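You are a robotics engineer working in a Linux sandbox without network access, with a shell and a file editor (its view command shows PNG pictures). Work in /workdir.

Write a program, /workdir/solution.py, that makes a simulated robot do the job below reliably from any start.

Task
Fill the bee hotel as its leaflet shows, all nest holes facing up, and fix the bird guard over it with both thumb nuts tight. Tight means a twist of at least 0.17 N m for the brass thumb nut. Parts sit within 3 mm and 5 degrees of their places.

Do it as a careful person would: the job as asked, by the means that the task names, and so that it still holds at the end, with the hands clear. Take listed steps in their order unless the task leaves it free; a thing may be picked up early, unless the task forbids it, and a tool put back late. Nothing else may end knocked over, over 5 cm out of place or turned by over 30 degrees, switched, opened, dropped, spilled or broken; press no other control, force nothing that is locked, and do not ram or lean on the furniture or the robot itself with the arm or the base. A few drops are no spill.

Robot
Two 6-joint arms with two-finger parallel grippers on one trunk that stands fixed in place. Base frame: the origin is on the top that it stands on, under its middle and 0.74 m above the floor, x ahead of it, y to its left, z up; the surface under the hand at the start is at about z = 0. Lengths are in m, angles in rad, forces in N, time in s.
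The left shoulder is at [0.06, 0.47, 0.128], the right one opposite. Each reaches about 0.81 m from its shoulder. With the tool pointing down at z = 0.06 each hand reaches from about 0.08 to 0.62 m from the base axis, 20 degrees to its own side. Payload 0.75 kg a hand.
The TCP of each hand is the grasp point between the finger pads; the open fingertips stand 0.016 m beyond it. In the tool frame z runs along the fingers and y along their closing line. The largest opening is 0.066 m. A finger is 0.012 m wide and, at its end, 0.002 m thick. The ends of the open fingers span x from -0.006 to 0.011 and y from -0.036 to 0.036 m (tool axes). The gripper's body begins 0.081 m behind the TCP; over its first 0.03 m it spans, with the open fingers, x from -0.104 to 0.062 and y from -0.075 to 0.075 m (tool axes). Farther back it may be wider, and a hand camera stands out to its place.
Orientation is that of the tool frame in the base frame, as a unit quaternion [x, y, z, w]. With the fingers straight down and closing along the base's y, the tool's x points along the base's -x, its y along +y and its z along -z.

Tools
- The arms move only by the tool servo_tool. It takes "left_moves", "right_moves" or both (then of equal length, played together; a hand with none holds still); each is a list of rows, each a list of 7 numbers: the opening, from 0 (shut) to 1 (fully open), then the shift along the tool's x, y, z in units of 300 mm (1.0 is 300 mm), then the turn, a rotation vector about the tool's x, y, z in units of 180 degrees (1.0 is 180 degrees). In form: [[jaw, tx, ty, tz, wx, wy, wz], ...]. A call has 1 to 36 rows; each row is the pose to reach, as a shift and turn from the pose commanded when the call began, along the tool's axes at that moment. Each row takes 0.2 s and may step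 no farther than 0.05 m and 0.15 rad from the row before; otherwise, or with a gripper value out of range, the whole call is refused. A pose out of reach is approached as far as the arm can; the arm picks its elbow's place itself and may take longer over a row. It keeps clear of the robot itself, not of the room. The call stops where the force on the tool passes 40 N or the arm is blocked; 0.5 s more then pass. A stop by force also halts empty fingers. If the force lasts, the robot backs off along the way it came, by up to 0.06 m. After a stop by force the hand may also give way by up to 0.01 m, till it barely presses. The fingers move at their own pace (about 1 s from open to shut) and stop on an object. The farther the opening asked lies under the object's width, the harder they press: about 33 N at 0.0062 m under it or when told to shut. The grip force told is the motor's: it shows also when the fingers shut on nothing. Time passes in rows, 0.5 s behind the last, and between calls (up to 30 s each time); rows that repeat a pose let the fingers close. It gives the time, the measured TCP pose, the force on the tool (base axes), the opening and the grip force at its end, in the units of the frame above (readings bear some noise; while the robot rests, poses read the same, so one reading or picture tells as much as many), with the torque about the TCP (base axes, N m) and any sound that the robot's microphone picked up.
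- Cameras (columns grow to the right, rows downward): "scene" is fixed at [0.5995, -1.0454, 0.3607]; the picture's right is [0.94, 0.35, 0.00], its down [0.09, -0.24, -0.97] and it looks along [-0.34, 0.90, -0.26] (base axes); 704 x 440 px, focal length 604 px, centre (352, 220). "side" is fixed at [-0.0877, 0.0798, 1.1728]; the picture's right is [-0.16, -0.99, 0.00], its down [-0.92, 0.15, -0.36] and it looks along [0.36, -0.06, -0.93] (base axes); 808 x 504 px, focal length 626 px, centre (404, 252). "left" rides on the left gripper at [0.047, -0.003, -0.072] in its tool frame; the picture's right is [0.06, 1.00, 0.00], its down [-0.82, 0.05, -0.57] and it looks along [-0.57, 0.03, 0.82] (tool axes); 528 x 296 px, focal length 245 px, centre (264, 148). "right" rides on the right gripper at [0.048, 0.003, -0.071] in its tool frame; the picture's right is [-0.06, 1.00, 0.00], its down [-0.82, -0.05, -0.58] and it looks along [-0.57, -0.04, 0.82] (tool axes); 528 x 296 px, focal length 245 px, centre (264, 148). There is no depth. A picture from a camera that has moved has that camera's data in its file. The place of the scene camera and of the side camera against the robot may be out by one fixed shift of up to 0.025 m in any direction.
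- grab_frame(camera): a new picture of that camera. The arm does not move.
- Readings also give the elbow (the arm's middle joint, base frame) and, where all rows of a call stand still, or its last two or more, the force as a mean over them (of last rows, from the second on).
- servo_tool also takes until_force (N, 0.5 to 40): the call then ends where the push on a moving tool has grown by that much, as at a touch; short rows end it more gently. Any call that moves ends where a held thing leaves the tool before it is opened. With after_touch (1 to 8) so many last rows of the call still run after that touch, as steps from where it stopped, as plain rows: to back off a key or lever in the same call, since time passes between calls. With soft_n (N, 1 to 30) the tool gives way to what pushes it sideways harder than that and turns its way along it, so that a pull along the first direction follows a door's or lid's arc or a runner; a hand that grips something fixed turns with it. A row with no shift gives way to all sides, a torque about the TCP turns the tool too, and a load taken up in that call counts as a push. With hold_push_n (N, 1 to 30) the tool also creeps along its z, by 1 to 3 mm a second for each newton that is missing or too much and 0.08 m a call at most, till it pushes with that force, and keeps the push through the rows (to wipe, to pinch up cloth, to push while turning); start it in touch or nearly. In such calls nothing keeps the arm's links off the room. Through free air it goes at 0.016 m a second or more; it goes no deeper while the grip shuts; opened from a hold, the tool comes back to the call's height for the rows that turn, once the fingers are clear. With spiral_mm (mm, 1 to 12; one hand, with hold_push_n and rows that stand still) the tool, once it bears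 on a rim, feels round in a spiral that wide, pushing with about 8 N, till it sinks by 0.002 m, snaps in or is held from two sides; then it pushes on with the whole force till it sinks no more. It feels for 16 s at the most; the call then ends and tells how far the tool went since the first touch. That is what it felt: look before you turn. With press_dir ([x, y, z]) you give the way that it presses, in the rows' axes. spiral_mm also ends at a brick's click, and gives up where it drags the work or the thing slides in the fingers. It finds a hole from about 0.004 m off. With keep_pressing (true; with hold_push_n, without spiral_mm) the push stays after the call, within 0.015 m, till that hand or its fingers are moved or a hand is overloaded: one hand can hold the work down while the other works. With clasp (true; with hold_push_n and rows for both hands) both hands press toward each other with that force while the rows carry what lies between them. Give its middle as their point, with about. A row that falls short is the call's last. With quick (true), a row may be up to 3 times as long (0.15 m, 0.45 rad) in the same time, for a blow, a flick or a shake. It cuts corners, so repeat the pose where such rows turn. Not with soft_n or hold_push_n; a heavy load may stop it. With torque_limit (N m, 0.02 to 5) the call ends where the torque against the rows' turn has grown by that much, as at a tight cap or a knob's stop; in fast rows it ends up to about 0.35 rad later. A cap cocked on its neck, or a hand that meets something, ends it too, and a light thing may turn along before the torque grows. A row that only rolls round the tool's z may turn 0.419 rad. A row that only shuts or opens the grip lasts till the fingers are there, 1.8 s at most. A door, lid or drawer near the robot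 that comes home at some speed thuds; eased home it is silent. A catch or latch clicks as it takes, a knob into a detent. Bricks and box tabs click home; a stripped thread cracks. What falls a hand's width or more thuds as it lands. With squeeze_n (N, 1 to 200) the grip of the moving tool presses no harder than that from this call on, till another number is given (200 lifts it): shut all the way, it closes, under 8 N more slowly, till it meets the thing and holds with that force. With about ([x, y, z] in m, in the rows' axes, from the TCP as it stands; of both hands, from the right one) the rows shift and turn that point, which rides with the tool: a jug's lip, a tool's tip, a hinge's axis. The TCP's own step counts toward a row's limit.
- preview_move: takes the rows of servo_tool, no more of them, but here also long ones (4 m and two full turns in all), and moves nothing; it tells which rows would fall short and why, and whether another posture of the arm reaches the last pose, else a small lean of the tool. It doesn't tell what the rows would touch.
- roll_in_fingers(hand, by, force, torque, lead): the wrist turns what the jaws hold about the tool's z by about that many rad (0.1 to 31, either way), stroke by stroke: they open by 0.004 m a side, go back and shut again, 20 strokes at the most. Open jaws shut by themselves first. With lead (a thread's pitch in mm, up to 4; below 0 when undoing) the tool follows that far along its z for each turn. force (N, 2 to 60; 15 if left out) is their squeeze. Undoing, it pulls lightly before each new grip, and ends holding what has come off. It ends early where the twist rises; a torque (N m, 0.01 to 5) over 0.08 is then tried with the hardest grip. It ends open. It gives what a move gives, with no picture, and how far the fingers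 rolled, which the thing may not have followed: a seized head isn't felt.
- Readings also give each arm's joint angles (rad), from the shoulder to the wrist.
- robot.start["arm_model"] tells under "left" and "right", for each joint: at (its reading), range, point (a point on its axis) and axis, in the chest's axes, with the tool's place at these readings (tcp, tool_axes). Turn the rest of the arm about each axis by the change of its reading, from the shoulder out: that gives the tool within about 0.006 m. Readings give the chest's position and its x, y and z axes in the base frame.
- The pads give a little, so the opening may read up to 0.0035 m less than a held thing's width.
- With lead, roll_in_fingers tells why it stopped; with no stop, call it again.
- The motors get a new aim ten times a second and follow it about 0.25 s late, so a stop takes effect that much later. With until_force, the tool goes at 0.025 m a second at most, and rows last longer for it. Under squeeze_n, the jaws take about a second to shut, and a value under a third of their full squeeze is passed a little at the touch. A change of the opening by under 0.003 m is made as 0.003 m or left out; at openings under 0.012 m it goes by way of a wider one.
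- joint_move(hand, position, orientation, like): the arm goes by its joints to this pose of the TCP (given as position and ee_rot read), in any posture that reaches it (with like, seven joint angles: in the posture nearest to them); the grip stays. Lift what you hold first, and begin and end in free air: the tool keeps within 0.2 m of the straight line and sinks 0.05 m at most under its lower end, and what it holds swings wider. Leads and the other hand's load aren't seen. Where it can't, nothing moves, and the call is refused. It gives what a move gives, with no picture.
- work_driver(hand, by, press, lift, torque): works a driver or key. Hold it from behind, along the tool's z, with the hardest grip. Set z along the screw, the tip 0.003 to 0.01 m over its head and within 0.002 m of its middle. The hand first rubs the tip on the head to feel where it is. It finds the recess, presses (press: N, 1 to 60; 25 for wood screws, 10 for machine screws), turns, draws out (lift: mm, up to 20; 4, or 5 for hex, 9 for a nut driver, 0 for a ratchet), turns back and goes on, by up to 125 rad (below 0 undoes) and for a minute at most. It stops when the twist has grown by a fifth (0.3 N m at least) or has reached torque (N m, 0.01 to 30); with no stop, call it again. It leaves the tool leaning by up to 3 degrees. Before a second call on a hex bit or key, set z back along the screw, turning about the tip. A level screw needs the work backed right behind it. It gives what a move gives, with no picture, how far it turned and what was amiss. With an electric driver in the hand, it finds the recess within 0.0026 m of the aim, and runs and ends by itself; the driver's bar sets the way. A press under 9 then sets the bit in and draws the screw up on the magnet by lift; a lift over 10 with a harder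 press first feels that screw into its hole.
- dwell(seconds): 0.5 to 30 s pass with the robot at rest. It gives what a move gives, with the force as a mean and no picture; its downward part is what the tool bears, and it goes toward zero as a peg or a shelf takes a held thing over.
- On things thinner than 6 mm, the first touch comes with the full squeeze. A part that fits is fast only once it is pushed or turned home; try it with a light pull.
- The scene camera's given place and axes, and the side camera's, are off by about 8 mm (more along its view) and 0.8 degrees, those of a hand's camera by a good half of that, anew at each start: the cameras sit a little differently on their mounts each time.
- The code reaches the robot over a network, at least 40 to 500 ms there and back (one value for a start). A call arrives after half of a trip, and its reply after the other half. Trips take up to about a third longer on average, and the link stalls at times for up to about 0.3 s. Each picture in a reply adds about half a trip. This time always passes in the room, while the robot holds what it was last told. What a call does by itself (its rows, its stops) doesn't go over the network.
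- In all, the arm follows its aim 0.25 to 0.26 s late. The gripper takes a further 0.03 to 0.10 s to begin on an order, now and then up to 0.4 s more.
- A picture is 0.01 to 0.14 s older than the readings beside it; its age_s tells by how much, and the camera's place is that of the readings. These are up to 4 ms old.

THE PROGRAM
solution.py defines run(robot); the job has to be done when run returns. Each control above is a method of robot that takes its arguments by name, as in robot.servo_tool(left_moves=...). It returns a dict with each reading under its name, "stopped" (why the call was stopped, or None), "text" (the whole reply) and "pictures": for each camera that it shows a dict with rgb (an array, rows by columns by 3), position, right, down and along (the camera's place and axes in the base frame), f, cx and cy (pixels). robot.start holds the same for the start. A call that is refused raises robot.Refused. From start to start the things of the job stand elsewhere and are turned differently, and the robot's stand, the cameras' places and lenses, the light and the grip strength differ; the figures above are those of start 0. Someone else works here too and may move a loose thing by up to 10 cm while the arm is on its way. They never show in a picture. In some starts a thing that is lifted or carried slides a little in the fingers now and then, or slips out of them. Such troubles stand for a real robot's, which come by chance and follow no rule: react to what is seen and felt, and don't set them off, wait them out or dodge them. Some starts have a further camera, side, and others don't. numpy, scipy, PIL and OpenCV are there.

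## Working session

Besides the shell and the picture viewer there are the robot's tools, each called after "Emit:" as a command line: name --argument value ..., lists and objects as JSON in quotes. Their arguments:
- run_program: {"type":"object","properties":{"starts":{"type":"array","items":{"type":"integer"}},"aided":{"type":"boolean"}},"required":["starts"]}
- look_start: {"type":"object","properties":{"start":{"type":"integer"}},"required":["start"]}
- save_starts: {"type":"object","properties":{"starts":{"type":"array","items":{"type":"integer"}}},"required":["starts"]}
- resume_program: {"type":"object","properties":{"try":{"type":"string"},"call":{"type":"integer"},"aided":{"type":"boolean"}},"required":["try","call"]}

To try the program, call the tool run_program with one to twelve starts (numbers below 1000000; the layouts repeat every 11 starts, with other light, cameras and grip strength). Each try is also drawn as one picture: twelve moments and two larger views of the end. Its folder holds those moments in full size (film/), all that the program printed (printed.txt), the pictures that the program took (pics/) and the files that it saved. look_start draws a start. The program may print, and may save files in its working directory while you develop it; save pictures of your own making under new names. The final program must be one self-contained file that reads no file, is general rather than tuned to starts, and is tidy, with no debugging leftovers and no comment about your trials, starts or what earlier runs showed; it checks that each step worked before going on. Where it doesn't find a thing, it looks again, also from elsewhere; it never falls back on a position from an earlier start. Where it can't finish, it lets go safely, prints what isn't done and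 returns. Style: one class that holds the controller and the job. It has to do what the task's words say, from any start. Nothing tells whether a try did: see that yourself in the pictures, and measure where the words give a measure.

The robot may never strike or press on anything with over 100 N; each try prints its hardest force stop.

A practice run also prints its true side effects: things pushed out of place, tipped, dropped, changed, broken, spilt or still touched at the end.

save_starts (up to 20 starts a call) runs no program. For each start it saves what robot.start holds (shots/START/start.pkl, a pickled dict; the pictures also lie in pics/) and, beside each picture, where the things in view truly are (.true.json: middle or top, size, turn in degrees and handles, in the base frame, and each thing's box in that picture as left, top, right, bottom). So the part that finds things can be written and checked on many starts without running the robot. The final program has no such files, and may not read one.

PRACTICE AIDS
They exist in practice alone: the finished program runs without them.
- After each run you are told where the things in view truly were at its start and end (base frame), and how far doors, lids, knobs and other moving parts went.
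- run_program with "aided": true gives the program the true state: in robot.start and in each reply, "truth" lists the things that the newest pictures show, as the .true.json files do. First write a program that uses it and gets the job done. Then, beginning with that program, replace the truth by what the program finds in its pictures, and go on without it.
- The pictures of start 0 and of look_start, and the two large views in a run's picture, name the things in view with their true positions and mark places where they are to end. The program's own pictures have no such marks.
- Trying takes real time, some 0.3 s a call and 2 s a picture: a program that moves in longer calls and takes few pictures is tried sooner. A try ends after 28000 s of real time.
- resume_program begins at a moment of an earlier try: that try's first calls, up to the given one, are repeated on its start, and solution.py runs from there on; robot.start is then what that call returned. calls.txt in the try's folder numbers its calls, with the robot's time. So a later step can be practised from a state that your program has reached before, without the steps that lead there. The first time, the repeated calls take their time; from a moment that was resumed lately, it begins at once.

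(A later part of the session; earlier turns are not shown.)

Emit:
run_program --starts '[0,1,2,3,4,5]'

```text
start 0: the program ran to its end; ended at 683 s after 279 calls; force stops 0; side effects: none; picture: runs/020_start0/film.png
truly, at the start (base frame, m): bee hotel case middle [0.344, -0.012, 0.069], turned -88.0 degrees; long divider middle [0.172, 0.292, 0.03], turned -90.0 degrees; short divider middle [0.244, -0.251, 0.03], turned -69.0 degrees; short divider middle [0.259, -0.422, 0.03], turned -76.0 degrees; drilled oak block middle [0.459, -0.31, 0.04], turned -75.0 degrees; tube holder middle [0.387, -0.575, 0.038], turned 67.0 degrees; drilled birch log middle [0.518, 0.027, 0.04], turned 8.0 degrees; bamboo bundle middle [0.348, -0.486, 0.04], turned -88.0 degrees; drilled blue block middle [0.532, -0.137, 0.04], turned -26.0 degrees; reed bundle middle [0.337, -0.322, 0.04], turned -1.0 degrees; card nest tube middle [0.177, -0.111, 0.047], turned -103.0 degrees; card nest tube middle [0.168, -0.152, 0.047], turned -103.0 degrees; card nest tube middle [0.158, -0.192, 0.047], turned -103.0 degrees; card nest tube middle [0.148, -0.233, 0.047], turned -103.0 degrees; lacewing loft middle [0.317, 0.301, 0.042], turned -89.0 degrees; bird guard middle [0.46, 0.265, 0.01], turned -84.0 degrees
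truly, at the end (base frame, m): bee hotel case middle [0.344, -0.012, 0.069], turned -88.0 degrees; long divider middle [0.09, 0.175, 0.03], turned 121.0 degrees; short divider middle [0.244, -0.251, 0.03], turned -69.0 degrees; short divider middle [0.259, -0.422, 0.03], turned -76.0 degrees; drilled oak block middle [0.459, -0.31, 0.04], turned -75.0 degrees; tube holder middle [0.596, -0.268, 0.038], turned -89.0 degrees; drilled birch log middle [0.518, 0.027, 0.04], turned 8.0 degrees; bamboo bundle middle [0.348, -0.486, 0.04], turned -88.0 degrees; drilled blue block middle [0.532, -0.137, 0.04], turned -26.0 degrees; reed bundle middle [0.337, -0.322, 0.04], turned -1.0 degrees; card nest tube middle [0.177, -0.111, 0.047], turned -103.0 degrees; card nest tube middle [0.168, -0.152, 0.047], turned -103.0 degrees; card nest tube middle [0.158, -0.192, 0.047], turned -103.0 degrees; card nest tube middle [0.148, -0.233, 0.047], turned -103.0 degrees; lacewing loft middle [0.317, 0.301, 0.042], turned -89.0 degrees; bird guard middle [0.46, 0.265, 0.01], turned -84.0 degrees

start 1: the program ran to its end; ended at 878 s after 407 calls; force stops 12, the hardest at 50 N; side effects: bh long is still touched; picture: runs/020_start1/film.png
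truly, at the start (base frame, m): bee hotel case middle [0.249, 0.12, 0.069], turned 180.0 degrees; long divider middle [0.228, 0.367, 0.03], turned -81.0 degrees; short divider middle [0.36, -0.15, 0.03], turned -92.0 degrees; short divider middle [0.271, -0.306, 0.03], turned -127.0 degrees; drilled oak block middle [0.628, -0.198, 0.04], turned -6.0 degrees; tube holder middle [0.463, -0.416, 0.038], turned 155.0 degrees; drilled birch log middle [0.466, 0.05, 0.04], turned -83.0 degrees; bamboo bundle middle [0.534, -0.194, 0.04], turned -74.0 degrees; drilled blue block middle [0.435, -0.077, 0.04], turned 27.0 degrees; reed bundle middle [0.467, -0.295, 0.04], turned 62.0 degrees; card nest tube middle [0.265, -0.035, 0.047], turned -93.0 degrees; card nest tube middle [0.263, -0.077, 0.047], turned -93.0 degrees; card nest tube middle [0.261, -0.119, 0.047], turned -93.0 degrees; card nest tube middle [0.258, -0.161, 0.047], turned -93.0 degrees; lacewing loft middle [0.327, 0.407, 0.042], turned -92.0 degrees; bird guard middle [0.447, 0.38, 0.01], turned -85.0 degrees
truly, at the end (base frame, m): bee hotel case middle [0.249, 0.119, 0.069], turned 180.0 degrees; long divider middle [0.173, -0.122, 0.075], turned -149.0 degrees; short divider middle [0.098, -0.2, 0.03], turned -82.0 degrees; short divider middle [0.271, -0.306, 0.03], turned -127.0 degrees; drilled oak block middle [0.628, -0.198, 0.04], turned -6.0 degrees; tube holder middle [0.463, -0.416, 0.038], turned 155.0 degrees; drilled birch log middle [0.466, 0.05, 0.04], turned -83.0 degrees; bamboo bundle middle [0.534, -0.194, 0.04], turned -74.0 degrees; drilled blue block middle [0.435, -0.077, 0.04], turned 27.0 degrees; reed bundle middle [0.467, -0.295, 0.04], turned 62.0 degrees; card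 nest tube middle [0.268, -0.036, 0.047], turned -96.0 degrees; card nest tube middle [0.265, -0.078, 0.047], turned -97.0 degrees; card nest tube middle [0.26, -0.12, 0.047], turned -85.0 degrees; card nest tube middle [0.255, -0.161, 0.047], turned -107.0 degrees; lacewing loft middle [0.146, -0.041, 0.042], turned 172.0 degrees; bird guard middle [0.447, 0.38, 0.01], turned -85.0 degrees

start 2: the program ran to its end; ended at 737 s after 323 calls; force stops 0; side effects: none; picture: runs/020_start2/film.png
truly, at the start (base frame, m): bee hotel case middle [0.362, 0.125, 0.069], turned -91.0 degrees; long divider middle [0.218, 0.368, 0.03], turned -90.0 degrees; short divider middle [0.403, -0.117, 0.03], turned -88.0 degrees; short divider middle [0.369, -0.272, 0.03], turned -85.0 degrees; drilled oak block middle [0.572, -0.12, 0.04], turned 5.0 degrees; tube holder middle [0.455, -0.27, 0.038], turned -43.0 degrees; drilled birch log middle [0.442, -0.41, 0.04], turned 52.0 degrees; bamboo bundle middle [0.557, 0.099, 0.04], turned 19.0 degrees; drilled blue block middle [0.196, 0.006, 0.04], turned -109.0 degrees; reed bundle middle [0.546, -0.339, 0.04], turned 76.0 degrees; card nest tube middle [0.273, -0.112, 0.047], turned -98.0 degrees; card nest tube middle [0.267, -0.154, 0.047], turned -98.0 degrees; card nest tube middle [0.261, -0.195, 0.047], turned -98.0 degrees; card nest tube middle [0.255, -0.237, 0.047], turned -98.0 degrees; lacewing loft middle [0.109, 0.232, 0.042], turned 125.0 degrees; bird guard middle [0.368, 0.459, 0.01], turned 113.0 degrees
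truly, at the end (base frame, m): bee hotel case middle [0.362, 0.125, 0.069], turned -91.0 degrees; long divider middle [0.218, 0.368, 0.03], turned -90.0 degrees; short divider middle [0.403, -0.117, 0.03], turned -88.0 degrees; short divider middle [0.369, -0.272, 0.03], turned -85.0 degrees; drilled oak block middle [0.572, -0.12, 0.04], turned 5.0 degrees; tube holder middle [0.455, -0.27, 0.038], turned -43.0 degrees; drilled birch log middle [0.442, -0.41, 0.04], turned 52.0 degrees; bamboo bundle middle [0.557, 0.099, 0.04], turned 19.0 degrees; drilled blue block middle [0.571, -0.476, 0.04], turned -60.0 degrees; reed bundle middle [0.546, -0.339, 0.04], turned 76.0 degrees; card nest tube middle [0.273, -0.112, 0.047], turned -98.0 degrees; card nest tube middle [0.267, -0.154, 0.047], turned -98.0 degrees; card nest tube middle [0.261, -0.195, 0.047], turned -98.0 degrees; card nest tube middle [0.255, -0.237, 0.047], turned -98.0 degrees; lacewing loft middle [0.109, 0.232, 0.042], turned 125.0 degrees; bird guard middle [0.368, 0.459, 0.01], turned 113.0 degrees

start 3: the program ran to its end; ended at 566 s after 265 calls; force stops 0; side effects: none; picture: runs/020_start3/film.png
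truly, at the start (base frame, m): bee hotel case middle [0.359, 0.109, 0.069], turned -91.0 degrees; long divider middle [0.272, 0.354, 0.03], turned -111.0 degrees; short divider middle [0.372, -0.143, 0.03], turned -89.0 degrees; short divider middle [0.318, -0.293, 0.03], turned -89.0 degrees; drilled oak block middle [0.391, -0.446, 0.04], turned 92.0 degrees; tube holder middle [0.547, -0.378, 0.038], turned 178.0 degrees; drilled birch log middle [0.374, -0.339, 0.04], turned 11.0 degrees; bamboo bundle middle [0.455, -0.169, 0.04], turned 147.0 degrees; drilled blue block middle [0.573, -0.184, 0.04], turned -125.0 degrees; reed bundle middle [0.097, -0.253, 0.04], turned 124.0 degrees; card nest tube middle [0.27, -0.114, 0.047], turned -99.0 degrees; card nest tube middle [0.264, -0.156, 0.047], turned -99.0 degrees; card nest tube middle [0.257, -0.197, 0.047], turned -99.0 degrees; card nest tube middle [0.251, -0.239, 0.047], turned -99.0 degrees; lacewing loft middle [0.162, 0.194, 0.042], turned 98.0 degrees; bird guard middle [0.406, 0.408, 0.01], turned -98.0 degrees
truly, at the end (base frame, m): bee hotel case middle [0.359, 0.109, 0.069], turned -91.0 degrees; long divider middle [0.272, 0.354, 0.03], turned -111.0 degrees; short divider middle [0.372, -0.143, 0.03], turned -89.0 degrees; short divider middle [0.318, -0.293, 0.03], turned -89.0 degrees; drilled oak block middle [0.391, -0.446, 0.04], turned 92.0 degrees; tube holder middle [0.547, -0.378, 0.038], turned 178.0 degrees; drilled birch log middle [0.374, -0.339, 0.04], turned 11.0 degrees; bamboo bundle middle [0.442, -0.01, 0.023], turned -50.0 degrees; drilled blue block middle [0.573, -0.184, 0.04], turned -125.0 degrees; reed bundle middle [0.097, -0.253, 0.04], turned 124.0 degrees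; card nest tube middle [0.27, -0.114, 0.047], turned -99.0 degrees; card nest tube middle [0.264, -0.156, 0.047], turned -99.0 degrees; card nest tube middle [0.257, -0.197, 0.047], turned -99.0 degrees; card nest tube middle [0.251, -0.239, 0.047], turned -99.0 degrees; lacewing loft middle [0.162, 0.194, 0.042], turned 98.0 degrees; bird guard middle [0.406, 0.408, 0.01], turned -98.0 degrees

start 4: the program ran to its end; ended at 817 s after 394 calls; force stops 0; side effects: none; picture: runs/020_start4/film.png
truly, at the start (base frame, m): bee hotel case middle [0.351, 0.089, 0.069], turned -7.0 degrees; long divider middle [0.213, 0.382, 0.03], turned -74.0 degrees; short divider middle [0.366, -0.129, 0.03], turned -80.0 degrees; short divider middle [0.325, -0.197, 0.03], turned -90.0 degrees; drilled oak block middle [0.435, -0.145, 0.04], turned 36.0 degrees; tube holder middle [0.472, -0.447, 0.038], turned 8.0 degrees; drilled birch log middle [0.617, -0.204, 0.04], turned -22.0 degrees; bamboo bundle middle [0.145, -0.092, 0.04], turned -132.0 degrees; drilled blue block middle [0.619, 0.06, 0.04], turned -21.0 degrees; reed bundle middle [0.474, -0.295, 0.04], turned 114.0 degrees; card nest tube middle [0.236, -0.144, 0.047], turned -80.0 degrees; card nest tube middle [0.244, -0.185, 0.047], turned -80.0 degrees; card nest tube middle [0.251, -0.226, 0.047], turned -80.0 degrees; card nest tube middle [0.259, -0.268, 0.047], turned -80.0 degrees; lacewing loft middle [0.327, 0.34, 0.042], turned -85.0 degrees; bird guard middle [0.45, 0.385, 0.01], turned -90.0 degrees
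truly, at the end (base frame, m): bee hotel case middle [0.351, 0.089, 0.069], turned -7.0 degrees; long divider middle [0.213, 0.382, 0.03], turned -74.0 degrees; short divider middle [0.306, -0.426, 0.03], turned 120.0 degrees; short divider middle [0.101, 0.221, 0.03], turned -180.0 degrees; drilled oak block middle [0.44, -0.144, 0.04], turned 33.0 degrees; tube holder middle [0.472, -0.447, 0.038], turned 8.0 degrees; drilled birch log middle [0.617, -0.204, 0.04], turned -22.0 degrees; bamboo bundle middle [0.145, -0.092, 0.04], turned -132.0 degrees; drilled blue block middle [0.619, 0.06, 0.04], turned -21.0 degrees; reed bundle middle [0.474, -0.295, 0.04], turned 114.0 degrees; card nest tube middle [0.236, -0.144, 0.047], turned -80.0 degrees; card nest tube middle [0.244, -0.185, 0.047], turned -80.0 degrees; card nest tube middle [0.251, -0.227, 0.047], turned -80.0 degrees; card nest tube middle [0.578, -0.072, 0.042], turned 27.0 degrees; lacewing loft middle [0.327, 0.34, 0.042], turned -85.0 degrees; bird guard middle [0.45, 0.385, 0.01], turned -90.0 degrees

start 5: the program ran to its end; ended at 529 s after 243 calls; force stops 0; side effects: none; picture: runs/020_start5/film.png
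truly, at the start (base frame, m): bee hotel case middle [0.266, 0.047, 0.069], turned 6.0 degrees; long divider middle [0.25, 0.341, 0.03], turned -85.0 degrees; short divider middle [0.407, -0.165, 0.03], turned -122.0 degrees; short divider middle [0.341, -0.319, 0.03], turned -72.0 degrees; drilled oak block middle [0.233, -0.368, 0.04], turned -5.0 degrees; tube holder middle [0.495, -0.132, 0.038], turned 28.0 degrees; drilled birch log middle [0.674, -0.132, 0.04], turned -141.0 degrees; bamboo bundle middle [0.456, 0.103, 0.04], turned 85.0 degrees; drilled blue block middle [0.39, -0.456, 0.04], turned 180.0 degrees; reed bundle middle [0.525, -0.317, 0.04], turned -10.0 degrees; card nest tube middle [0.271, -0.166, 0.047], turned -92.0 degrees; card nest tube middle [0.27, -0.208, 0.047], turned -92.0 degrees; card nest tube middle [0.269, -0.25, 0.047], turned -92.0 degrees; card nest tube middle [0.268, -0.292, 0.047], turned -92.0 degrees; lacewing loft middle [0.325, 0.296, 0.042], turned -95.0 degrees; bird guard middle [0.445, 0.309, 0.01], turned -91.0 degrees
truly, at the end (base frame, m): bee hotel case middle [0.266, 0.047, 0.069], turned 6.0 degrees; long divider middle [0.102, 0.221, 0.03], turned -150.0 degrees; short divider middle [0.407, -0.165, 0.03], turned -122.0 degrees; short divider middle [0.341, -0.319, 0.03], turned -72.0 degrees; drilled oak block middle [0.233, -0.368, 0.04], turned -5.0 degrees; tube holder middle [0.495, -0.132, 0.038], turned 28.0 degrees; drilled birch log middle [0.674, -0.132, 0.04], turned -141.0 degrees; bamboo bundle middle [0.456, 0.103, 0.04], turned 85.0 degrees; drilled blue block middle [0.39, -0.456, 0.04], turned 180.0 degrees; reed bundle middle [0.525, -0.317, 0.04], turned -10.0 degrees; card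 nest tube middle [0.271, -0.166, 0.047], turned -92.0 degrees; card nest tube middle [0.27, -0.208, 0.047], turned -92.0 degrees; card nest tube middle [0.269, -0.25, 0.047], turned -92.0 degrees; card nest tube middle [0.268, -0.292, 0.047], turned -92.0 degrees; lacewing loft middle [0.325, 0.296, 0.042], turned -95.0 degrees; bird guard middle [0.448, 0.25, 0.01], turned -93.0 degrees
```

```bash
cd /workdir; ls; ls runs | tail -20; cat dl.sh; wc -l src/*.py; cat solution.py
```

```text
__pycache__
armdata.pkl
build.sh
cl.py
dev.py
dl.sh
drv_drop.py
dv.py
ed.py
ex.py
geo.py
he.pkl
hotel.py
kin0.py
lay.py
lg.py
m1.py
m2.py
m3.py
mont.py
ms.py
old
pics
plot.py
pm.py
rect.py
runs
shots
solution.py
src
start0
sv.py
t1.py
t10.py
t11.py
t12.py
t13.py
t14.py
t15.py
t16.py
t17.py
t18.py
t19.py
t2.py
t20.py
t21.py
t22.py
t23.py
t24.py
t25.py
t26.py
t27.py
t3.py
t4.py
t5.py
t6.py
t7.py
t8.py
t9.py
v
017_start11
017_start12
017_start13
017_start14
017_start15
017_start16
018_start0
018_start1
018_start2
018_start3
019_start0
019_start1
019_start2
019_start3
020_start0
020_start1
020_start2
020_start3
020_start4
020_start5
for r in "$@"; do echo "== $r"; grep -E "STEP|SEEK|TROUBLE|NOTE|aside|gripped|STOPPED|held|Error|File" runs/$r/log.txt | sed 's/array//g; s/  */ /g' | cut -c1-150 | awk '!/lean 99/ || !seen[$5 $6]++' | awk '!/held match/ || $5+0<0.5 || /[ \[]-?([4-9]|[0-9][0-9])\.[0-9]* .*gap/'; done
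   357 src/a_geo.py
   285 src/b_parts.py
   524 src/c_arm.py
   258 src/d_find.py
   222 src/d_hull.py
   768 src/e_job.py
  2414 total
import sys,traceback,os,pickle
sys.path.insert(0,'/workdir')
from hotel import *
from dev import *
def run(robot):
    Dev,resumed=devclass(); B=Dev(robot); st=int(os.getcwd().split('start')[-1]); rng=np.random.default_rng(st+(100 if st==3 else 200))
    B.survey(); B.save(0)
    names=[['long divider','tube holder'],['short divider','loft'],['nut','blue block'],['nut','bamboo bundle'],['short divider','tube'],['guard','long divider']][st%6]
    try:
      for name in names:
        plan=cheapest(plan_move(a,t,[t.pose],0.03,B.obstacles(t)) for t in B.named(name) if not t.lost and stands(t) for a in B.arms)
        arm,t=plan.arm,plan.thing
        B.confirm(plan); B.pick(plan); h=rng.uniform(0.07,0.13)
        P=within_reach(arm,lifted(tool_at(arm,arm.goal),h),np.zeros(3)); B.glide(arm,P)
        P=within_reach(arm,frame(np.r_[(np.array([.3,0])-P[:2,3])*.15,0])@P@nudge([0,0,0,rng.choice([-.45,.45]),rng.uniform(-.4,.4),0]),np.zeros(3)); B.glide(arm,P)
        t.pose=B.tool(arm)@arm.hold; arm.held=None; t.lost=True; arm.jaw=1.0
        B.glide(arm,within_reach(arm,frame(np.r_[rng.normal(size=2)*0.02,0.01])@P,np.zeros(3)))
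        B.say('STEP drop',name,'left lean 0'); B.peek(); B.save('d%d'%B.robot.n)
        try: B.persist(lambda:stands(t) or not B.make_room(t))
        except RuntimeError as e: B.say('TROUBLE gave up',e); t.lost=False; t.pose=flat(2,2)
        B.say('NOTE','stands' if stands(t) else 'NOT STANDING'); B.peek()
    except Exception: B.say('TROUBLE crash',traceback.format_exc())
    B.dump()
```

```bash
cd /workdir; cat src/e_job.py
```

```text
# ---------------------------------------------------------------- the job

# Where each hand looks from: degrees toward the other arm, radius, spin and lean.
SURVEY = {
    'left': [(0, 0.2, 0, -12), (35, 0.2, 0, -12), (70, 0.2, 0, -12), (72, 0.32, 0, 0), (45, 0.32, 0, 0), (18, 0.32, 0, 0),
             (-8, 0.32, 0, 0), (30, 0.42, 0, 0), (48, 0.44, 0, 0), (64, 0.44, 0, 0), (78, 0.44, 0, 0), (68, 0.54, 150, 22),
             (54, 0.54, 150, 22)],
    'right': [(-25, 0.2, 0, -12), (8, 0.2, 0, -12), (40, 0.2, 0, -12), (72, 0.2, 0, -12), (75, 0.32, 0, 0), (48, 0.32, 0, 0),
              (20, 0.32, 0, 0), (-10, 0.32, 0, 0), (-8, 0.44, 0, 0), (14, 0.44, 0, 0), (36, 0.44, 0, 0), (58, 0.44, 0, 0),
              (78, 0.44, 0, 0), (66, 0.55, 165, 25), (46, 0.55, 165, 25), (26, 0.55, 165, 25), (6, 0.55, 165, 25)]}
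RUN_UP = np.array([6, 15, 12, 11, 12, 15]) * 1e-3
# Where a part is tried when it doesn't go in at once: along the pads and across them.
SEARCH = np.array([(0, 0), (0, 0), (1, 0), (-1, 0), (0, 0.7), (0, -0.7), (2, 0), (-2, 0), (1, 1), (-1, -1), (1, -1), (-1, 1),
                   (3, 0), (-3, 0)]) * MM
# The twist on a nut in N m: what is aimed at, and the least that counts as tight.
FULL_TWIST, LEAST_TWIST = 0.28, 0.19
# The opening for a regrip of a nut, and how far its pads may slant when the tool has to lean.
NUT_GAP, SKEW = 0.037, 5 * DEG


class BeeHotel:
    def __init__(self, robot):
        self.robot = robot
        self.arms = [make_arm(side, robot.start) for side in ('left', 'right')]
        self.fixtures = Rec(model=fixtures_shape(self.arms), pose=np.eye(4))
        self.things = []
        self.case = None
        self.note(robot.start)

    # ------------------------------------------------------------ moving

    def note(self, reply):
        for arm in self.arms:
            pose = forward(arm, np.array(reply[arm.side + '_joint angles'])[REAL_JOINTS] * arm.signs)
            arm.read = inverse(arm, frame(reply[arm.side + '_position'], pose[:3, :3]))
            arm.gap = reply[arm.side + '_finger_gap']
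        return reply

    def tool(self, arm):
        return tool_at(arm, arm.read + arm.offsets)

    def anchor(self, arm):
        """Makes the commanded pose known again. The hand must be in free air."""
        joints = arm.goal - arm.offsets
        aim = forward(arm, joints + lag(arm, arm.goal, arm.drag))
        self.note(self.robot.joint_move(
            hand=arm.side, position=aim[:3, 3].tolist(), orientation=Rotation.from_matrix(aim[:3, :3]).as_quat().tolist(),
            like=np.insert(joints * arm.signs, 2, 0).tolist()))
        arm.aim, arm.anchored, arm.trim = aim, True, np.zeros(6)

    def play(self, arm, path, **options):
        """Leads the arm through these true joint angles, one row each, allowing for sag and friction."""
        aims = []
        for joints in path:
            arm.drag = np.clip(arm.drag + (joints - arm.goal) / 0.002, -1, 1)
            arm.goal = joints
            aim = forward(arm, joints - arm.offsets + lag(arm, joints, arm.drag) + arm.trim)
            before = aims[-1] if aims else arm.aim
            step = step_of(inv(before) @ aim)
            count = int(max(np.linalg.norm(step[:3]) / 0.049, np.linalg.norm(step[3:]) / 0.148)) + 1
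            aims += [before @ nudge(step * (i + 1) / count) for i in range(count)]
        while aims:
            steps = np.array([step_of(inv(arm.aim) @ aim) for aim in aims[:36]])
            count = int(np.argmax(np.r_[np.linalg.norm(steps[:, 3:], axis=1) > 1.5, True]))
            rows = np.c_[np.full(count, arm.jaw), steps[:count] / ROW_UNITS].tolist()
            reply = self.note(self.robot.servo_tool(**{arm.side + '_moves': rows}, **options))
            arm.aim, aims = aims[count - 1], aims[count:]
            if 'out of reach' in reply['text']:
                reply = dict(reply, stopped=reply['stopped'] or 'the pose is out of reach')
            if reply['stopped']:
                self.say('STOPPED', reply['stopped'])  #D
                self.lose_track(arm)
            if arm.held and arm.gap < arm.plan.width - 7 * MM:
                thing, arm.held = arm.held, None
                thing.pose, thing.lost = self.tool(arm) @ arm.hold, True
                raise RuntimeError('the %s slipped out of the fingers' % thing.name)
            if reply['stopped']:
                break
        return reply

    def lose_track(self, arm):
        """After a call that gave way or was cut short, the commanded pose is only known roughly."""
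        arm.goal, arm.drag, arm.trim, arm.anchored = arm.read + arm.offsets, np.zeros(6), np.zeros(6), False
        arm.aim = forward(arm, arm.read + lag(arm, arm.goal, arm.drag))

    def swing(self, arm, pose):
        self.play(arm, eased(arm.goal, joint_line(arm, arm.goal, joints_for(arm, pose)), 2))

    def glide(self, arm, pose, step=0.012):
        """Moves the tool along a straight line."""
        start = tool_at(arm, arm.goal)
        way = step_of(inv(start) @ pose)
        count = int(max(np.linalg.norm(way[:3]), 0.15 * np.linalg.norm(way[3:])) / step) + 1
        return self.play(arm, eased(arm.goal, [joints_for(arm, start @ nudge(way * (i + 1) / count)) for i in range(count)]))

    def known(self, *spared):
        """The things whose places are known."""
        def placed(thing):
            return not thing.lost and (not thing.host or placed(thing.host))
        return [thing for thing in self.things if placed(thing) and not any(thing is each for each in spared)]

    def obstacles(self, *spared):
        return solids(self.known(self.case, *spared) + [self.case, self.fixtures])

    def travel(self, arm, pose):
        """Goes up, across and down to a pose, once the other arm is out of the way."""
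        other = self.arms[arm is self.arms[0]]
        if other.goal[0] * other.mirror > 0:
            self.park(other)
        load = moved(arm.hold, arm.held.kind.balls) if arm.held else None
        path = route(arm, tool_at(arm, arm.goal), pose, self.obstacles(arm.held), arm.gap, load)
        if path is None:
            raise RuntimeError('no clear way for the %s arm' % arm.side)
        arm.trim = np.zeros(6)
        stopped = self.play(arm, eased(arm.goal, path, 2))['stopped']
        if stopped:
            raise RuntimeError('the %s arm was stopped: %s' % (arm.side, stopped))
        if not arm.anchored:
            self.anchor(arm)

    def park(self, arm):
        pose = polar(arm, -10 * DEG, 0.24, 0.29)
        path = route(arm, tool_at(arm, arm.goal), pose, self.obstacles(arm.held), arm.gap)
        if path is None:
            self.rise(arm, max(0.22 - self.tool(arm)[2, 3], 0))
        self.play(arm, path or joint_line(arm, arm.goal, joints_for(arm, pose)))

    def rise(self, arm, height, step=0.012):
        pose = lifted(tool_at(arm, arm.goal), height)
        nearest = within_reach(arm, pose, np.zeros(3), 0.998)
        self.glide(arm, pose if nearest is None else nearest, step)

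    def set_jaw(self, arm, gap, **options):
        arm.jaw = min(gap / FULL_GAP, 1.0)
        return self.note(self.robot.servo_tool(**{arm.side + '_moves': [[arm.jaw] + [0.0] * 6]}, **options))

    def run_up(self, arm, target):
        """Comes down to these joint angles in one and the same way each time, so that the miss repeats."""
        way = joints_for(arm, lifted(tool_at(arm, target), 0.011)) - target
        way = np.maximum(np.abs(way), RUN_UP) * np.where(np.abs(way) > RUN_UP / 2, np.sign(way), [1, -1, 1, -1, 1, 1])
        return self.play(arm, [target + way * share for share in (1, 1, 0.8, 0.6, 0.4, 0.2, 0, 0)])

    def approach(self, arm, pose, points, tolerance, tries):
        """Repeats the run-up, trimming the command, until these points of the tool stand right."""
        target = joints_for(arm, pose)
        fresh = not arm.trim.any()
        if fresh:
            arm.trim = joints_for(arm, lifted(pose, 3 * MM)) - target
        for attempt in range(tries):
            stopped = self.run_up(arm, target)['stopped']
            error = target - arm.read - arm.offsets
            miss = carry(self.tool(arm), points) - carry(pose, points)
            self.say('  run-up', 'err', error * 1000, 'miss', miss.mean(0) * 1000, np.abs(miss[:, :2]).max() * 1000, quiet=True)  #D
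            if stopped or np.linalg.norm(miss.mean(0)) > (15 if attempt < 2 else 9) * MM:
                arm.trim = np.zeros(6)
                self.rise(arm, 0.03)
                raise RuntimeError('something is in the way of the %s hand' % arm.side)
            aside = np.linalg.norm(miss[:, :2], axis=1).max()
            if aside < tolerance * (1 + attempt / 10) and abs(miss[:, 2].mean()) < 1.8 * MM:
                break
            arm.trim = arm.trim + error * max(1 / (attempt + 3 - 1.7 * fresh), 0.2) * (attempt < tries - 1)
        self.say('  approached', attempt + 1, miss.mean(0) * 1000, np.abs(miss[:, :2]).max() * 1000)  #D

    def dip(self, arm, depth):
        """Lowers the tool by the shoulder alone, so that the other joints stay where friction holds them."""
        turn = np.eye(6)[1] * depth / np.linalg.norm(self.tool(arm)[:2, 3] - arm.shoulder[:2])
        self.play(arm, [arm.goal + turn * share for share in (0.5, 1, 1)])

    def turn_wrist(self, arm, spin, **options):
        """Turns the last joint alone to this angle. Gives the reply with the twist that opposes the tool."""
        turns = np.linspace(arm.goal[5], spin, int(abs(spin - arm.goal[5]) / 0.14) + 2)[1:]
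        arm.drag[:5] = 0
        reply = self.play(arm, [np.r_[arm.goal[:5], turn] for turn in turns], **options)
        return dict(reply, twist=-forward(arm, arm.read)[:3, 2] @ reply[arm.side + '_ft_torque'])

    # ------------------------------------------------------------ looking

    def look(self, arm):
        for _ in range(3):
            before = forward(arm, arm.read)
            view = open_view(self.robot.grab_frame(camera=arm.side)['pictures'][arm.side])
            arm.read = inverse(arm, view.told @ inv(arm.told_camera))
            self.say('  look', step_of(inv(before) @ forward(arm, arm.read)) * 1000, quiet=True)  #D
            if np.linalg.norm(forward(arm, arm.read)[:3, 3] - before[:3, 3]) < 1.2 * MM:
                break
        view.side, view.read, view.gap = arm.side, arm.read, arm.gap
        self.locate(view)
        self.keep(view)  #D
        return view

    def locate(self, *views):
        for view in views:
            arm = self.arms[view.side == 'right']
            view.camera = tool_at(arm, view.read + arm.offsets) @ arm.camera
            mask_fingers(view, arm.camera)

    def tour(self, turn=0.0):
        """Takes pictures of the whole table from above with both hands, which start and end at their own sides."""
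        views = []
        for arm in self.arms:
            self.set_jaw(arm, FULL_GAP)
            for inward, radius, spin, lean in SURVEY[arm.side]:
                self.swing(arm, polar(arm, inward * DEG + turn, radius, 0.29 + 0.03 * (lean > 0), spin * DEG, lean * DEG))
                views.append(self.look(arm))
            self.swing(arm, polar(arm, -10 * DEG, 0.24, 0.29))
        return views

    def find_case(self, views):
        """Calibrates the cameras on the fingers and the arms on the case. Tells if both arms saw enough of it."""
        sightings = [sight_fingers(arm, [view for view in views if view.side == arm.side]) for arm in self.arms]
        before = [arm.offsets for arm in self.arms]
        for arm, seen in zip(self.arms, sightings):
            arm.offsets, arm.camera, arm.foot = np.zeros(6), inv(seen.pose), np.eye(4)
        self.locate(*views)
        place, best_first = first_sight_of_case(views)
        state = calibrate(self.arms, np.r_[place, np.zeros(34)], sightings, best_first)
        self.say('calibrated', [sum(s.side == a.side for s in sightings) for a in self.arms], state[:3], np.array([np.linalg.norm(s.root @ step_of(inv(s.pose) @ case_in_view(self.arms, state, s.side, s.read))) for s in sightings]).round(1))  #D
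        for arm, offsets in zip(self.arms, before):
            arm.goal = arm.goal + arm.offsets - offsets
        self.locate(*views)
        self.case = make_thing('case', flat(*state[:3]))
        return min(sum(seen.side == arm.side for seen in sightings) for arm in self.arms) > 3

    def survey(self):
        """Looks the table over and finds everything. What it can't make out is noted as lost."""
        for arm in self.arms:
            self.anchor(arm)
            self.swing(arm, polar(arm, -10 * DEG, 0.24, 0.29))
        views = self.tour()
        if not self.find_case(views):
            views += self.tour(-9 * DEG)
            if not self.find_case(views):
                raise RuntimeError('the case is nowhere to be seen')
        self.things = [self.case] + find_leaflet(views)
        wanted = [name for name, kind in KINDS.items() if name not in ('case', 'leaflet', 'tube') for _ in range(kind.count)]
        for thing in find_things(views, wanted, self.things):
            thing.lost = thing.match < 0.62
            self.things.append(thing)
            wanted.remove(thing.name)
        for name in wanted:
            self.things.append(make_thing(name, self.case.pose))
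            self.things[-1].lost = True
        self.say('found', ' '.join('%s:%.2f' % (t.name[:4], getattr(t, 'match', 0)) for t in self.things))  #D
        for x in (-63, -21, 21, 63):
            self.things.append(make_thing('tube', np.eye(4)))
            self.put(self.things[-1], self.named('rack')[0], seat(x, 0, 0, 5))

    def named(self, name):
        return [thing for thing in self.things if thing.name == name]

    def sitter(self, host, seat):
        """The thing that sits in a seat, or None."""
        return next((thing for thing in self.known() if thing.host is host
                     and np.linalg.norm(thing.seat[:3, 3] - seat[:3, 3]) < 0.01), None)

    def put(self, thing, host, seat):
        thing.host, thing.seat = host, seat
        self.shift(thing, host.pose @ seat)

    def shift(self, thing, pose):
        """Notes a new pose for a thing and for all that sits in it."""
        thing.pose = pose
        for other in self.things:
            if other.host is thing:
                self.shift(other, pose @ other.seat)

    def settle(self, thing, pose):
        """Notes where a thing has been found: in one of its berths, upright on the table, or fallen."""
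        thing.lost, thing.host, thing.pose = False, None, pose
        for host, seat in thing.berths:
            local = inv(host.pose) @ pose
            if np.linalg.norm(local[:3, 3] - seat[:3, 3]) < 3.5 * MM and tilt_of(local) < 5 * DEG:
                return self.put(thing, host, frame(seat[:3, 3], levelled(local)[:3, :3]))
        return self.shift(thing, levelled(pose) if stands(thing) else pose)

    def lose(self, thing):
        """Notes that a thing is not where it was thought to be."""
        thing.lost, thing.tried = True, []
< truncated lines 281-478 >
...if plan else ('left lean 99',)))  #D
        if plan:
            self.pick(plan)
            self.put_aside(plan.arm)
        return bool(plan)

    def make_room(self, thing):
        """Takes a neighbour away from a thing that can't be gripped, or else pushes the thing into the open."""
        for other in self.known(thing):
            near = np.linalg.norm(other.pose[:2, 3] - thing.pose[:2, 3]) < 0.1 + thing.kind.radius + other.kind.radius
            if near and other.kind.turns and not other.host and stands(other):
                plan = plan_clearing(self.arms, thing, other, self.obstacles(thing, other))
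                if plan:
                    self.say('STEP clear', other.name, plan.arm.side, 'lean 0')  #D
                    self.confirm(plan)
                    self.pick(plan)
                    self.set_down(plan.arm, plan.goal)
                    return True
        plan = plan_push(self.arms, thing, self.obstacles(thing))
        if plan:
            self.say('STEP push', thing.name, plan.arm.side, 'lean 0', plan.shift * 1000)  #D
            self.push(thing, plan)
        return bool(plan)

    def push(self, thing, plan):
        arm, end = plan.arm, frame(plan.shift + 0.7 * PUSH_GAP * unit(plan.shift)) @ plan.pose
        self.set_jaw(arm, plan.gap)
        self.travel(arm, lifted(plan.pose, 0.03))
        self.approach(arm, plan.pose, TIP[None], 2 * MM, 4)
        thing.lost, thing.pose = True, frame(plan.shift) @ thing.pose
        self.glide(arm, end, 0.004)
        self.glide(arm, frame(-0.01 * unit(plan.shift)) @ tool_at(arm, arm.goal))
        self.rise(arm, 0.06)

    def height_over(self, arm, target):
        """How far the highest corner of the held thing's foot is above a pose."""
        return carry(inv(target) @ self.tool(arm) @ arm.hold, arm.held.kind.foot)[:, 2].max()

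    def lower(self, arm, target, start):
        """Lets the held thing down from start above its seat, as far as the fingers have room. Tells if it got there."""
        kind, goal, planes = arm.held.kind, target @ inv(arm.hold), self.obstacles(arm.held)
        end = next((rise for rise in np.arange(-1.5, 20) * MM if room_for(planes, goal, kind.width + LET_GO_BY, [rise]) > 0.7 * MM), None)
        if end is None:
            raise RuntimeError('there is no room for the fingers')
        for height in np.linspace(start, end, int((start - end) / 0.009) + 2)[1:]:
            reply = self.glide(arm, lifted(goal, height), 0.004)
            self.say('  down', round(height * 1000), (step_of(inv(target) @ self.tool(arm) @ arm.hold) - height * np.r_[UP, 0, 0, 0]) * [1e3, 1e3, 1e3, 57.3, 57.3, 57.3], reply[arm.side + '_wrist_force'], quiet=True)  #D
            if (inv(goal) @ self.tool(arm))[:3, 3] @ goal[2, :3] > height + 5.5 * MM:
                self.say('  BLOCKED at', height * 1000)  #D
                return False
        self.sight_held(arm, self.look(arm))
        self.say('  bottom', end * 1000, self.height_over(arm, target) * 1000)  #D
        return self.height_over(arm, target) < max(end, 0) + 4 * MM

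    def hover(self, arm, host, seat):
        """Brings the held thing over its seat, and finds both afresh."""
        thing = arm.held
        for height in (max(each, thing.kind.entry + 0.012) for each in (0.148, 0.12, 0.1)):
            pose = lifted(host.pose @ seat, height - (host.pose @ seat)[2, 3]) @ inv(arm.hold)
            if reachable(arm, pose):
                break
        self.travel(arm, pose)
        self.size_up(arm, host)

    def size_up(self, arm, host):
        view = self.look(arm)
        self.sight_held(arm, view)
        self.sight_host(view, host)

    def line_up(self, arm, target, entry, shift):
        """Stands the held thing just over the mouth of its seat, which lies entry above the seat."""
        kind, goal = arm.held.kind, target @ inv(arm.hold)
        goal = frame(shift @ [np.cross(goal[:3, 1], UP), goal[:3, 1]]) @ goal
        if not reachable(arm, lifted(goal, entry + 0.012), 0.998):
            raise RuntimeError('the %s has swung too far in the fingers' % arm.held.name)
        self.approach(arm, lifted(goal, entry + 2 * MM), carry(arm.hold, kind.foot), 0.75 * kind.slack, 14)

    def work_in(self, arm, host, seat):
        """Tries the held thing in its seat until it goes in. Tells if it has."""
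        thing, jams = arm.held, 0
        entry = min(thing.kind.entry, host.kind.height + host.pose[2, 3]) - (host.pose @ seat)[2, 3]
        for shift in SEARCH:
            self.glide(arm, lifted(host.pose @ seat, entry + 0.012) @ inv(arm.hold))
            self.size_up(arm, host)
            target = host.pose @ seat
            self.line_up(arm, target, entry, shift)
            self.dip(arm, 0.007)
            self.sight_held(arm, self.look(arm))
            height = self.height_over(arm, target)
            self.say('  dipped', (height - entry) * 1000, step_of(inv(target) @ thing.pose)[[0, 1, 3, 4, 5]] * [1e3, 1e3, 57.3, 57.3, 57.3])  #D
            if height < entry - 2.2 * MM:
                if self.lower(arm, target, height):
                    return True
                jams += 1
            self.rise(arm, entry + 0.012 - (inv(target) @ tool_at(arm, arm.goal) @ arm.hold)[2, 3], 0.006)
            if jams > 4:
                break
        return False

    def insert(self, arm, host, seat):
        """Brings the held thing into its seat, lets go of it there and checks how it sits."""
        thing = arm.held
        thing.berths.append((host, seat))
        self.hover(arm, host, seat)
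        if not self.work_in(arm, host, seat):
            raise RuntimeError("the %s doesn't go in" % thing.name)
        self.put(thing, host, seat)
        self.open_and_rise(arm, thing.kind.width + LET_GO_BY)
        view = self.look(arm)
        self.sight_host(view, host)
        fit = self.sight(view, thing, spread(1, 1, 3, 1, 1, 2), 3)
        if fit.match < 0.5 or fit.pose[2, 3] > thing.pose[2, 3] + 3 * MM:
            self.say('NOTE', 'seat %.2f %.1f' % (fit.match, (fit.pose - thing.pose)[2, 3] * 1000))  #D
            self.seek(thing)

    def choose(self, name, goals):
        """The best move for one thing of this name: to one of the goals, or else to a place on the way there."""
        kind = KINDS[name]
        things = [thing for thing in self.named(name) if stands(thing) and (not thing.host or thing.host.name == 'rack')]
        rise = max(kind.entry + 0.012, 0.1) - goals[0][2, 3]
        plan = cheapest(plan_move(arm, thing, goals, rise, self.obstacles(thing)) for thing in things for arm in self.arms)
        if not plan or (plan.cost > 4 and name != 'tube'):
            stage = cheapest(plan_stage(self.arms, thing, goals, rise, self.obstacles(thing)) for thing in things)
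            if stage and (not plan or stage.cost + 2 < plan.cost):
                plan = stage
        if not plan:
            any(self.make_room(thing) for thing in self.named(name) if not thing.host)
            raise RuntimeError('no arm can bring the %s to its place' % name)
        self.say('STEP', name, plan.arm.side, 'lean %.0f cost %.1f' % (np.arccos(min(1, -plan.grip[2, 2])) / DEG, plan.cost), 'goal', plan.goal[:3, 3])  #D
        return plan

    def fit_in(self, name, host, seat):
        """Takes one thing of this name to its seat, or to a place on the way. Tells if the seat is filled."""
        if not self.sitter(host, seat):
            plan = self.choose(name, turned_ways(host.pose @ seat, KINDS[name].folds))
            turned = inv(host.pose) @ plan.goal
            self.confirm(plan)
            self.pick(plan)
            if plan.goal[2, 3] > 5 * MM:
                self.insert(plan.arm, host, turned)
            else:
                self.set_down(plan.arm, plan.goal)
                plan.thing.tried = []
        return bool(self.sitter(host, seat))

    # ------------------------------------------------------------ the nuts

    def sight_nut(self, arm, nut):
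        """Finds the case and a nut on its stud afresh. Gives the nut's height over the guard."""
        view = self.look(arm)
        self.sight_host(view, self.case)
        on_stud = frame((np.sign(nut.seat[0, 3]) * POST_X * MM, 0, nut.seat[2, 3]))
        fit = self.sight(view, nut, spread(0.7, 0.7, 2, 1, 1, 1), 3, self.case.pose @ on_stud)
        if fit.match < 0.45:
            raise self.lose(nut)
        self.put(nut, self.case, frame((inv(self.case.pose) @ fit.pose)[:3, 3]))
        self.say('  nut', nut.seat[2, 3] * 1000 - CLAMP, nut.seat[:2, 3] * 1000, self.case.pose[:2, 3] * 1000, yaw_of(self.case.pose) / DEG)  #D
        return nut.seat[2, 3] - CLAMP * MM

    def stroke(self, arm, nut, start, inset, squeeze):
        """Turns the wrist back above a nut and grips it, inset toward the middle of the pads."""
        self.turn_wrist(arm, start)
        self.sight_nut(arm, nut)
        pose = turning_pose(arm, nut) @ flat(0, 0, start) @ frame((-inset, 0, 0))
        self.approach(arm, pose, NUT_PAD[None], 0.9 * MM, 10)
        self.set_jaw(arm, 0, squeeze_n=squeeze)
        if abs(arm.gap - nut.kind.width) > 4 * MM:
            self.open_and_rise(arm, NUT_GAP)
            raise RuntimeError('the grip on the nut failed')

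    def tighten(self, arm, nut, idle):
        """Turns on in small steps with the hardest grip. Gives the twist reached, beyond what turning idly takes."""
        self.stroke(arm, nut, -0.25, 3 * MM, 200)
        twists, most = [], 0
        while len(twists) < 16 and most < FULL_TWIST:
            twists.append(self.turn_wrist(arm, arm.goal[5] + 0.03)['twist'] - idle)
            most = max(most, sum(twists[-3:]) / 3)
        self.open_and_rise(arm, NUT_GAP, 0.016)
        self.say('NOTE', 'twist %.2f n %d idle %.2f' % (most, len(twists), idle))  #D
        self.say('  twists', np.array(twists))  #D
        return most

    def run_down(self, arm, nut, swing, idle):
        """Gives a nut one stroke with a light grip, and notes the twists of idle turning. Tells if it came to a stop."""
        self.stroke(arm, nut, -swing, MM, 16)
        start, stopped = carry(self.tool(arm), NUT_PAD), False
        for spin in np.linspace(-swing, swing, int(swing / 0.72) + 2)[1:]:
            reply = self.turn_wrist(arm, spin, torque_limit=0.1)
            drift = np.linalg.norm((carry(self.tool(arm), NUT_PAD) - start)[:2])
            self.say('  turned', spin, reply['twist'], drift * 1000, quiet=True)  #D
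            stopped = bool(reply['stopped']) or reply['twist'] > np.median(idle) + 0.07 or drift > 3 * MM
            if stopped:
                break
            idle.append(reply['twist'])
        self.open_and_rise(arm, NUT_GAP, 0.016)
        return stopped

    def screw(self, nut):
        """Runs a nut down its stud by strokes of the wrist, and tightens it. Tells if it is tight."""
        poses = [(arm, turning_pose(arm, nut)) for arm in self.arms]
        options = [(pose[2, 2] + 0.01 * stretch(arm, pose), arm, pose) for arm, pose in poses if pose is not None]
        if not options:
            raise RuntimeError('no arm reaches the nut')
        _, arm, pose = min(options, key=lambda option: option[0])
        lean = np.linalg.norm(pose[:2, 2])
        swing = 2.85 if lean < SKEW else np.arcsin(SKEW / lean)
        self.say('STEP screw', arm.side, 'lean %.0f' % (lean / DEG), swing)  #D
        self.set_jaw(arm, NUT_GAP)
        self.travel(arm, lifted(pose, 0.02))
        idle = [0.06]
        for _ in range(int(30 / swing) + 4):
            if self.run_down(arm, nut, swing, idle) or nut.seat[2, 3] < (CLAMP - 0.5) * MM:
                twist = self.tighten(arm, nut, np.median(idle))
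                for _ in range(2):
                    if 0.1 < twist < FULL_TWIST:
                        twist = max(twist, self.tighten(arm, nut, np.median(idle)))
                if twist > LEAST_TWIST:
                    if self.sight_nut(arm, nut) < 2.2 * MM:
                        return True
                    self.stroke(arm, nut, swing, MM, 200)
                    self.turn_wrist(arm, -swing)
                    self.open_and_rise(arm, NUT_GAP, 0.016)
        return False

    def fasten(self, stud):
        return self.fit_in('nut', self.case, stud) and self.screw(self.sitter(self.case, stud))

    # ------------------------------------------------------------ the whole job

    def clear_up(self):
        """Puts down what a hand still holds, finds what is lost and stands up what has fallen. Tells if there was any."""
        for arm in self.arms:
            if arm.held:
                self.put_aside(arm)
        for thing in self.things:
            if thing.lost:
                self.seek(thing)
        return any(self.stand_up(thing) for thing in self.known() if thing.kind.turns and not stands(thing))

    def persist(self, step, *arguments):
        """Repeats a step until it has worked."""
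        reason = 'it did not work'
        for _ in range(14):
            try:
                if not self.clear_up() and step(*arguments):
                    return
            except (RuntimeError, self.robot.Refused) as trouble:
                reason = trouble
                self.say('TROUBLE', trouble)  #D
                self.peek()  #D
                if 'nowhere' in str(trouble): break  #D
        raise RuntimeError(reason)

    def steps(self):
        """The leaflet's steps in their order: what each achieves, the method that does it and its arguments."""
        holder = self.named('tube holder')[0]
        steps = [(name + ' in the case', self.fit_in, name, self.case, place) for name, place in FILLING]
        steps += [('tube in the holder', self.fit_in, 'tube', holder, seat(x, y, 0, 16))
                  for x, y in rectangle(-HOLE_XY, HOLE_XY, -HOLE_XY, HOLE_XY)]
        steps.append(('guard on the posts', self.fit_in, 'guard', self.case, seat(0, 0, 0, POST)))
        return steps + [('nut tight on its stud', self.fasten, seat(x, 0, 0, THREAD)) for x in (-POST_X, POST_X)]

    def withdraw(self):
        """Lets go of whatever a hand still holds, just over the table, and takes both hands out of the way."""
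        for arm in self.arms:
            try:
                if arm.held:
                    self.put_aside(arm)
                self.park(arm)
            except (RuntimeError, self.robot.Refused) as trouble:
                print('The %s hand has not withdrawn (%s).' % (arm.side, trouble))

    def work(self):
        left = [('the whole job',)]
        try:
            self.survey()
            left = self.steps()
            left = left[self.first:]  #D
            while left:
                self.save(17 - len(left))  #D
                self.persist(*left[0][1:])
                left.pop(0)
        except (RuntimeError, self.robot.Refused) as trouble:
            print('Not done: %s (%s).' % (', '.join(step[0] for step in left), trouble))
        self.save(20)  #D
        if self.things:
            self.withdraw()


def run(robot):
    BeeHotel(robot).work()
```

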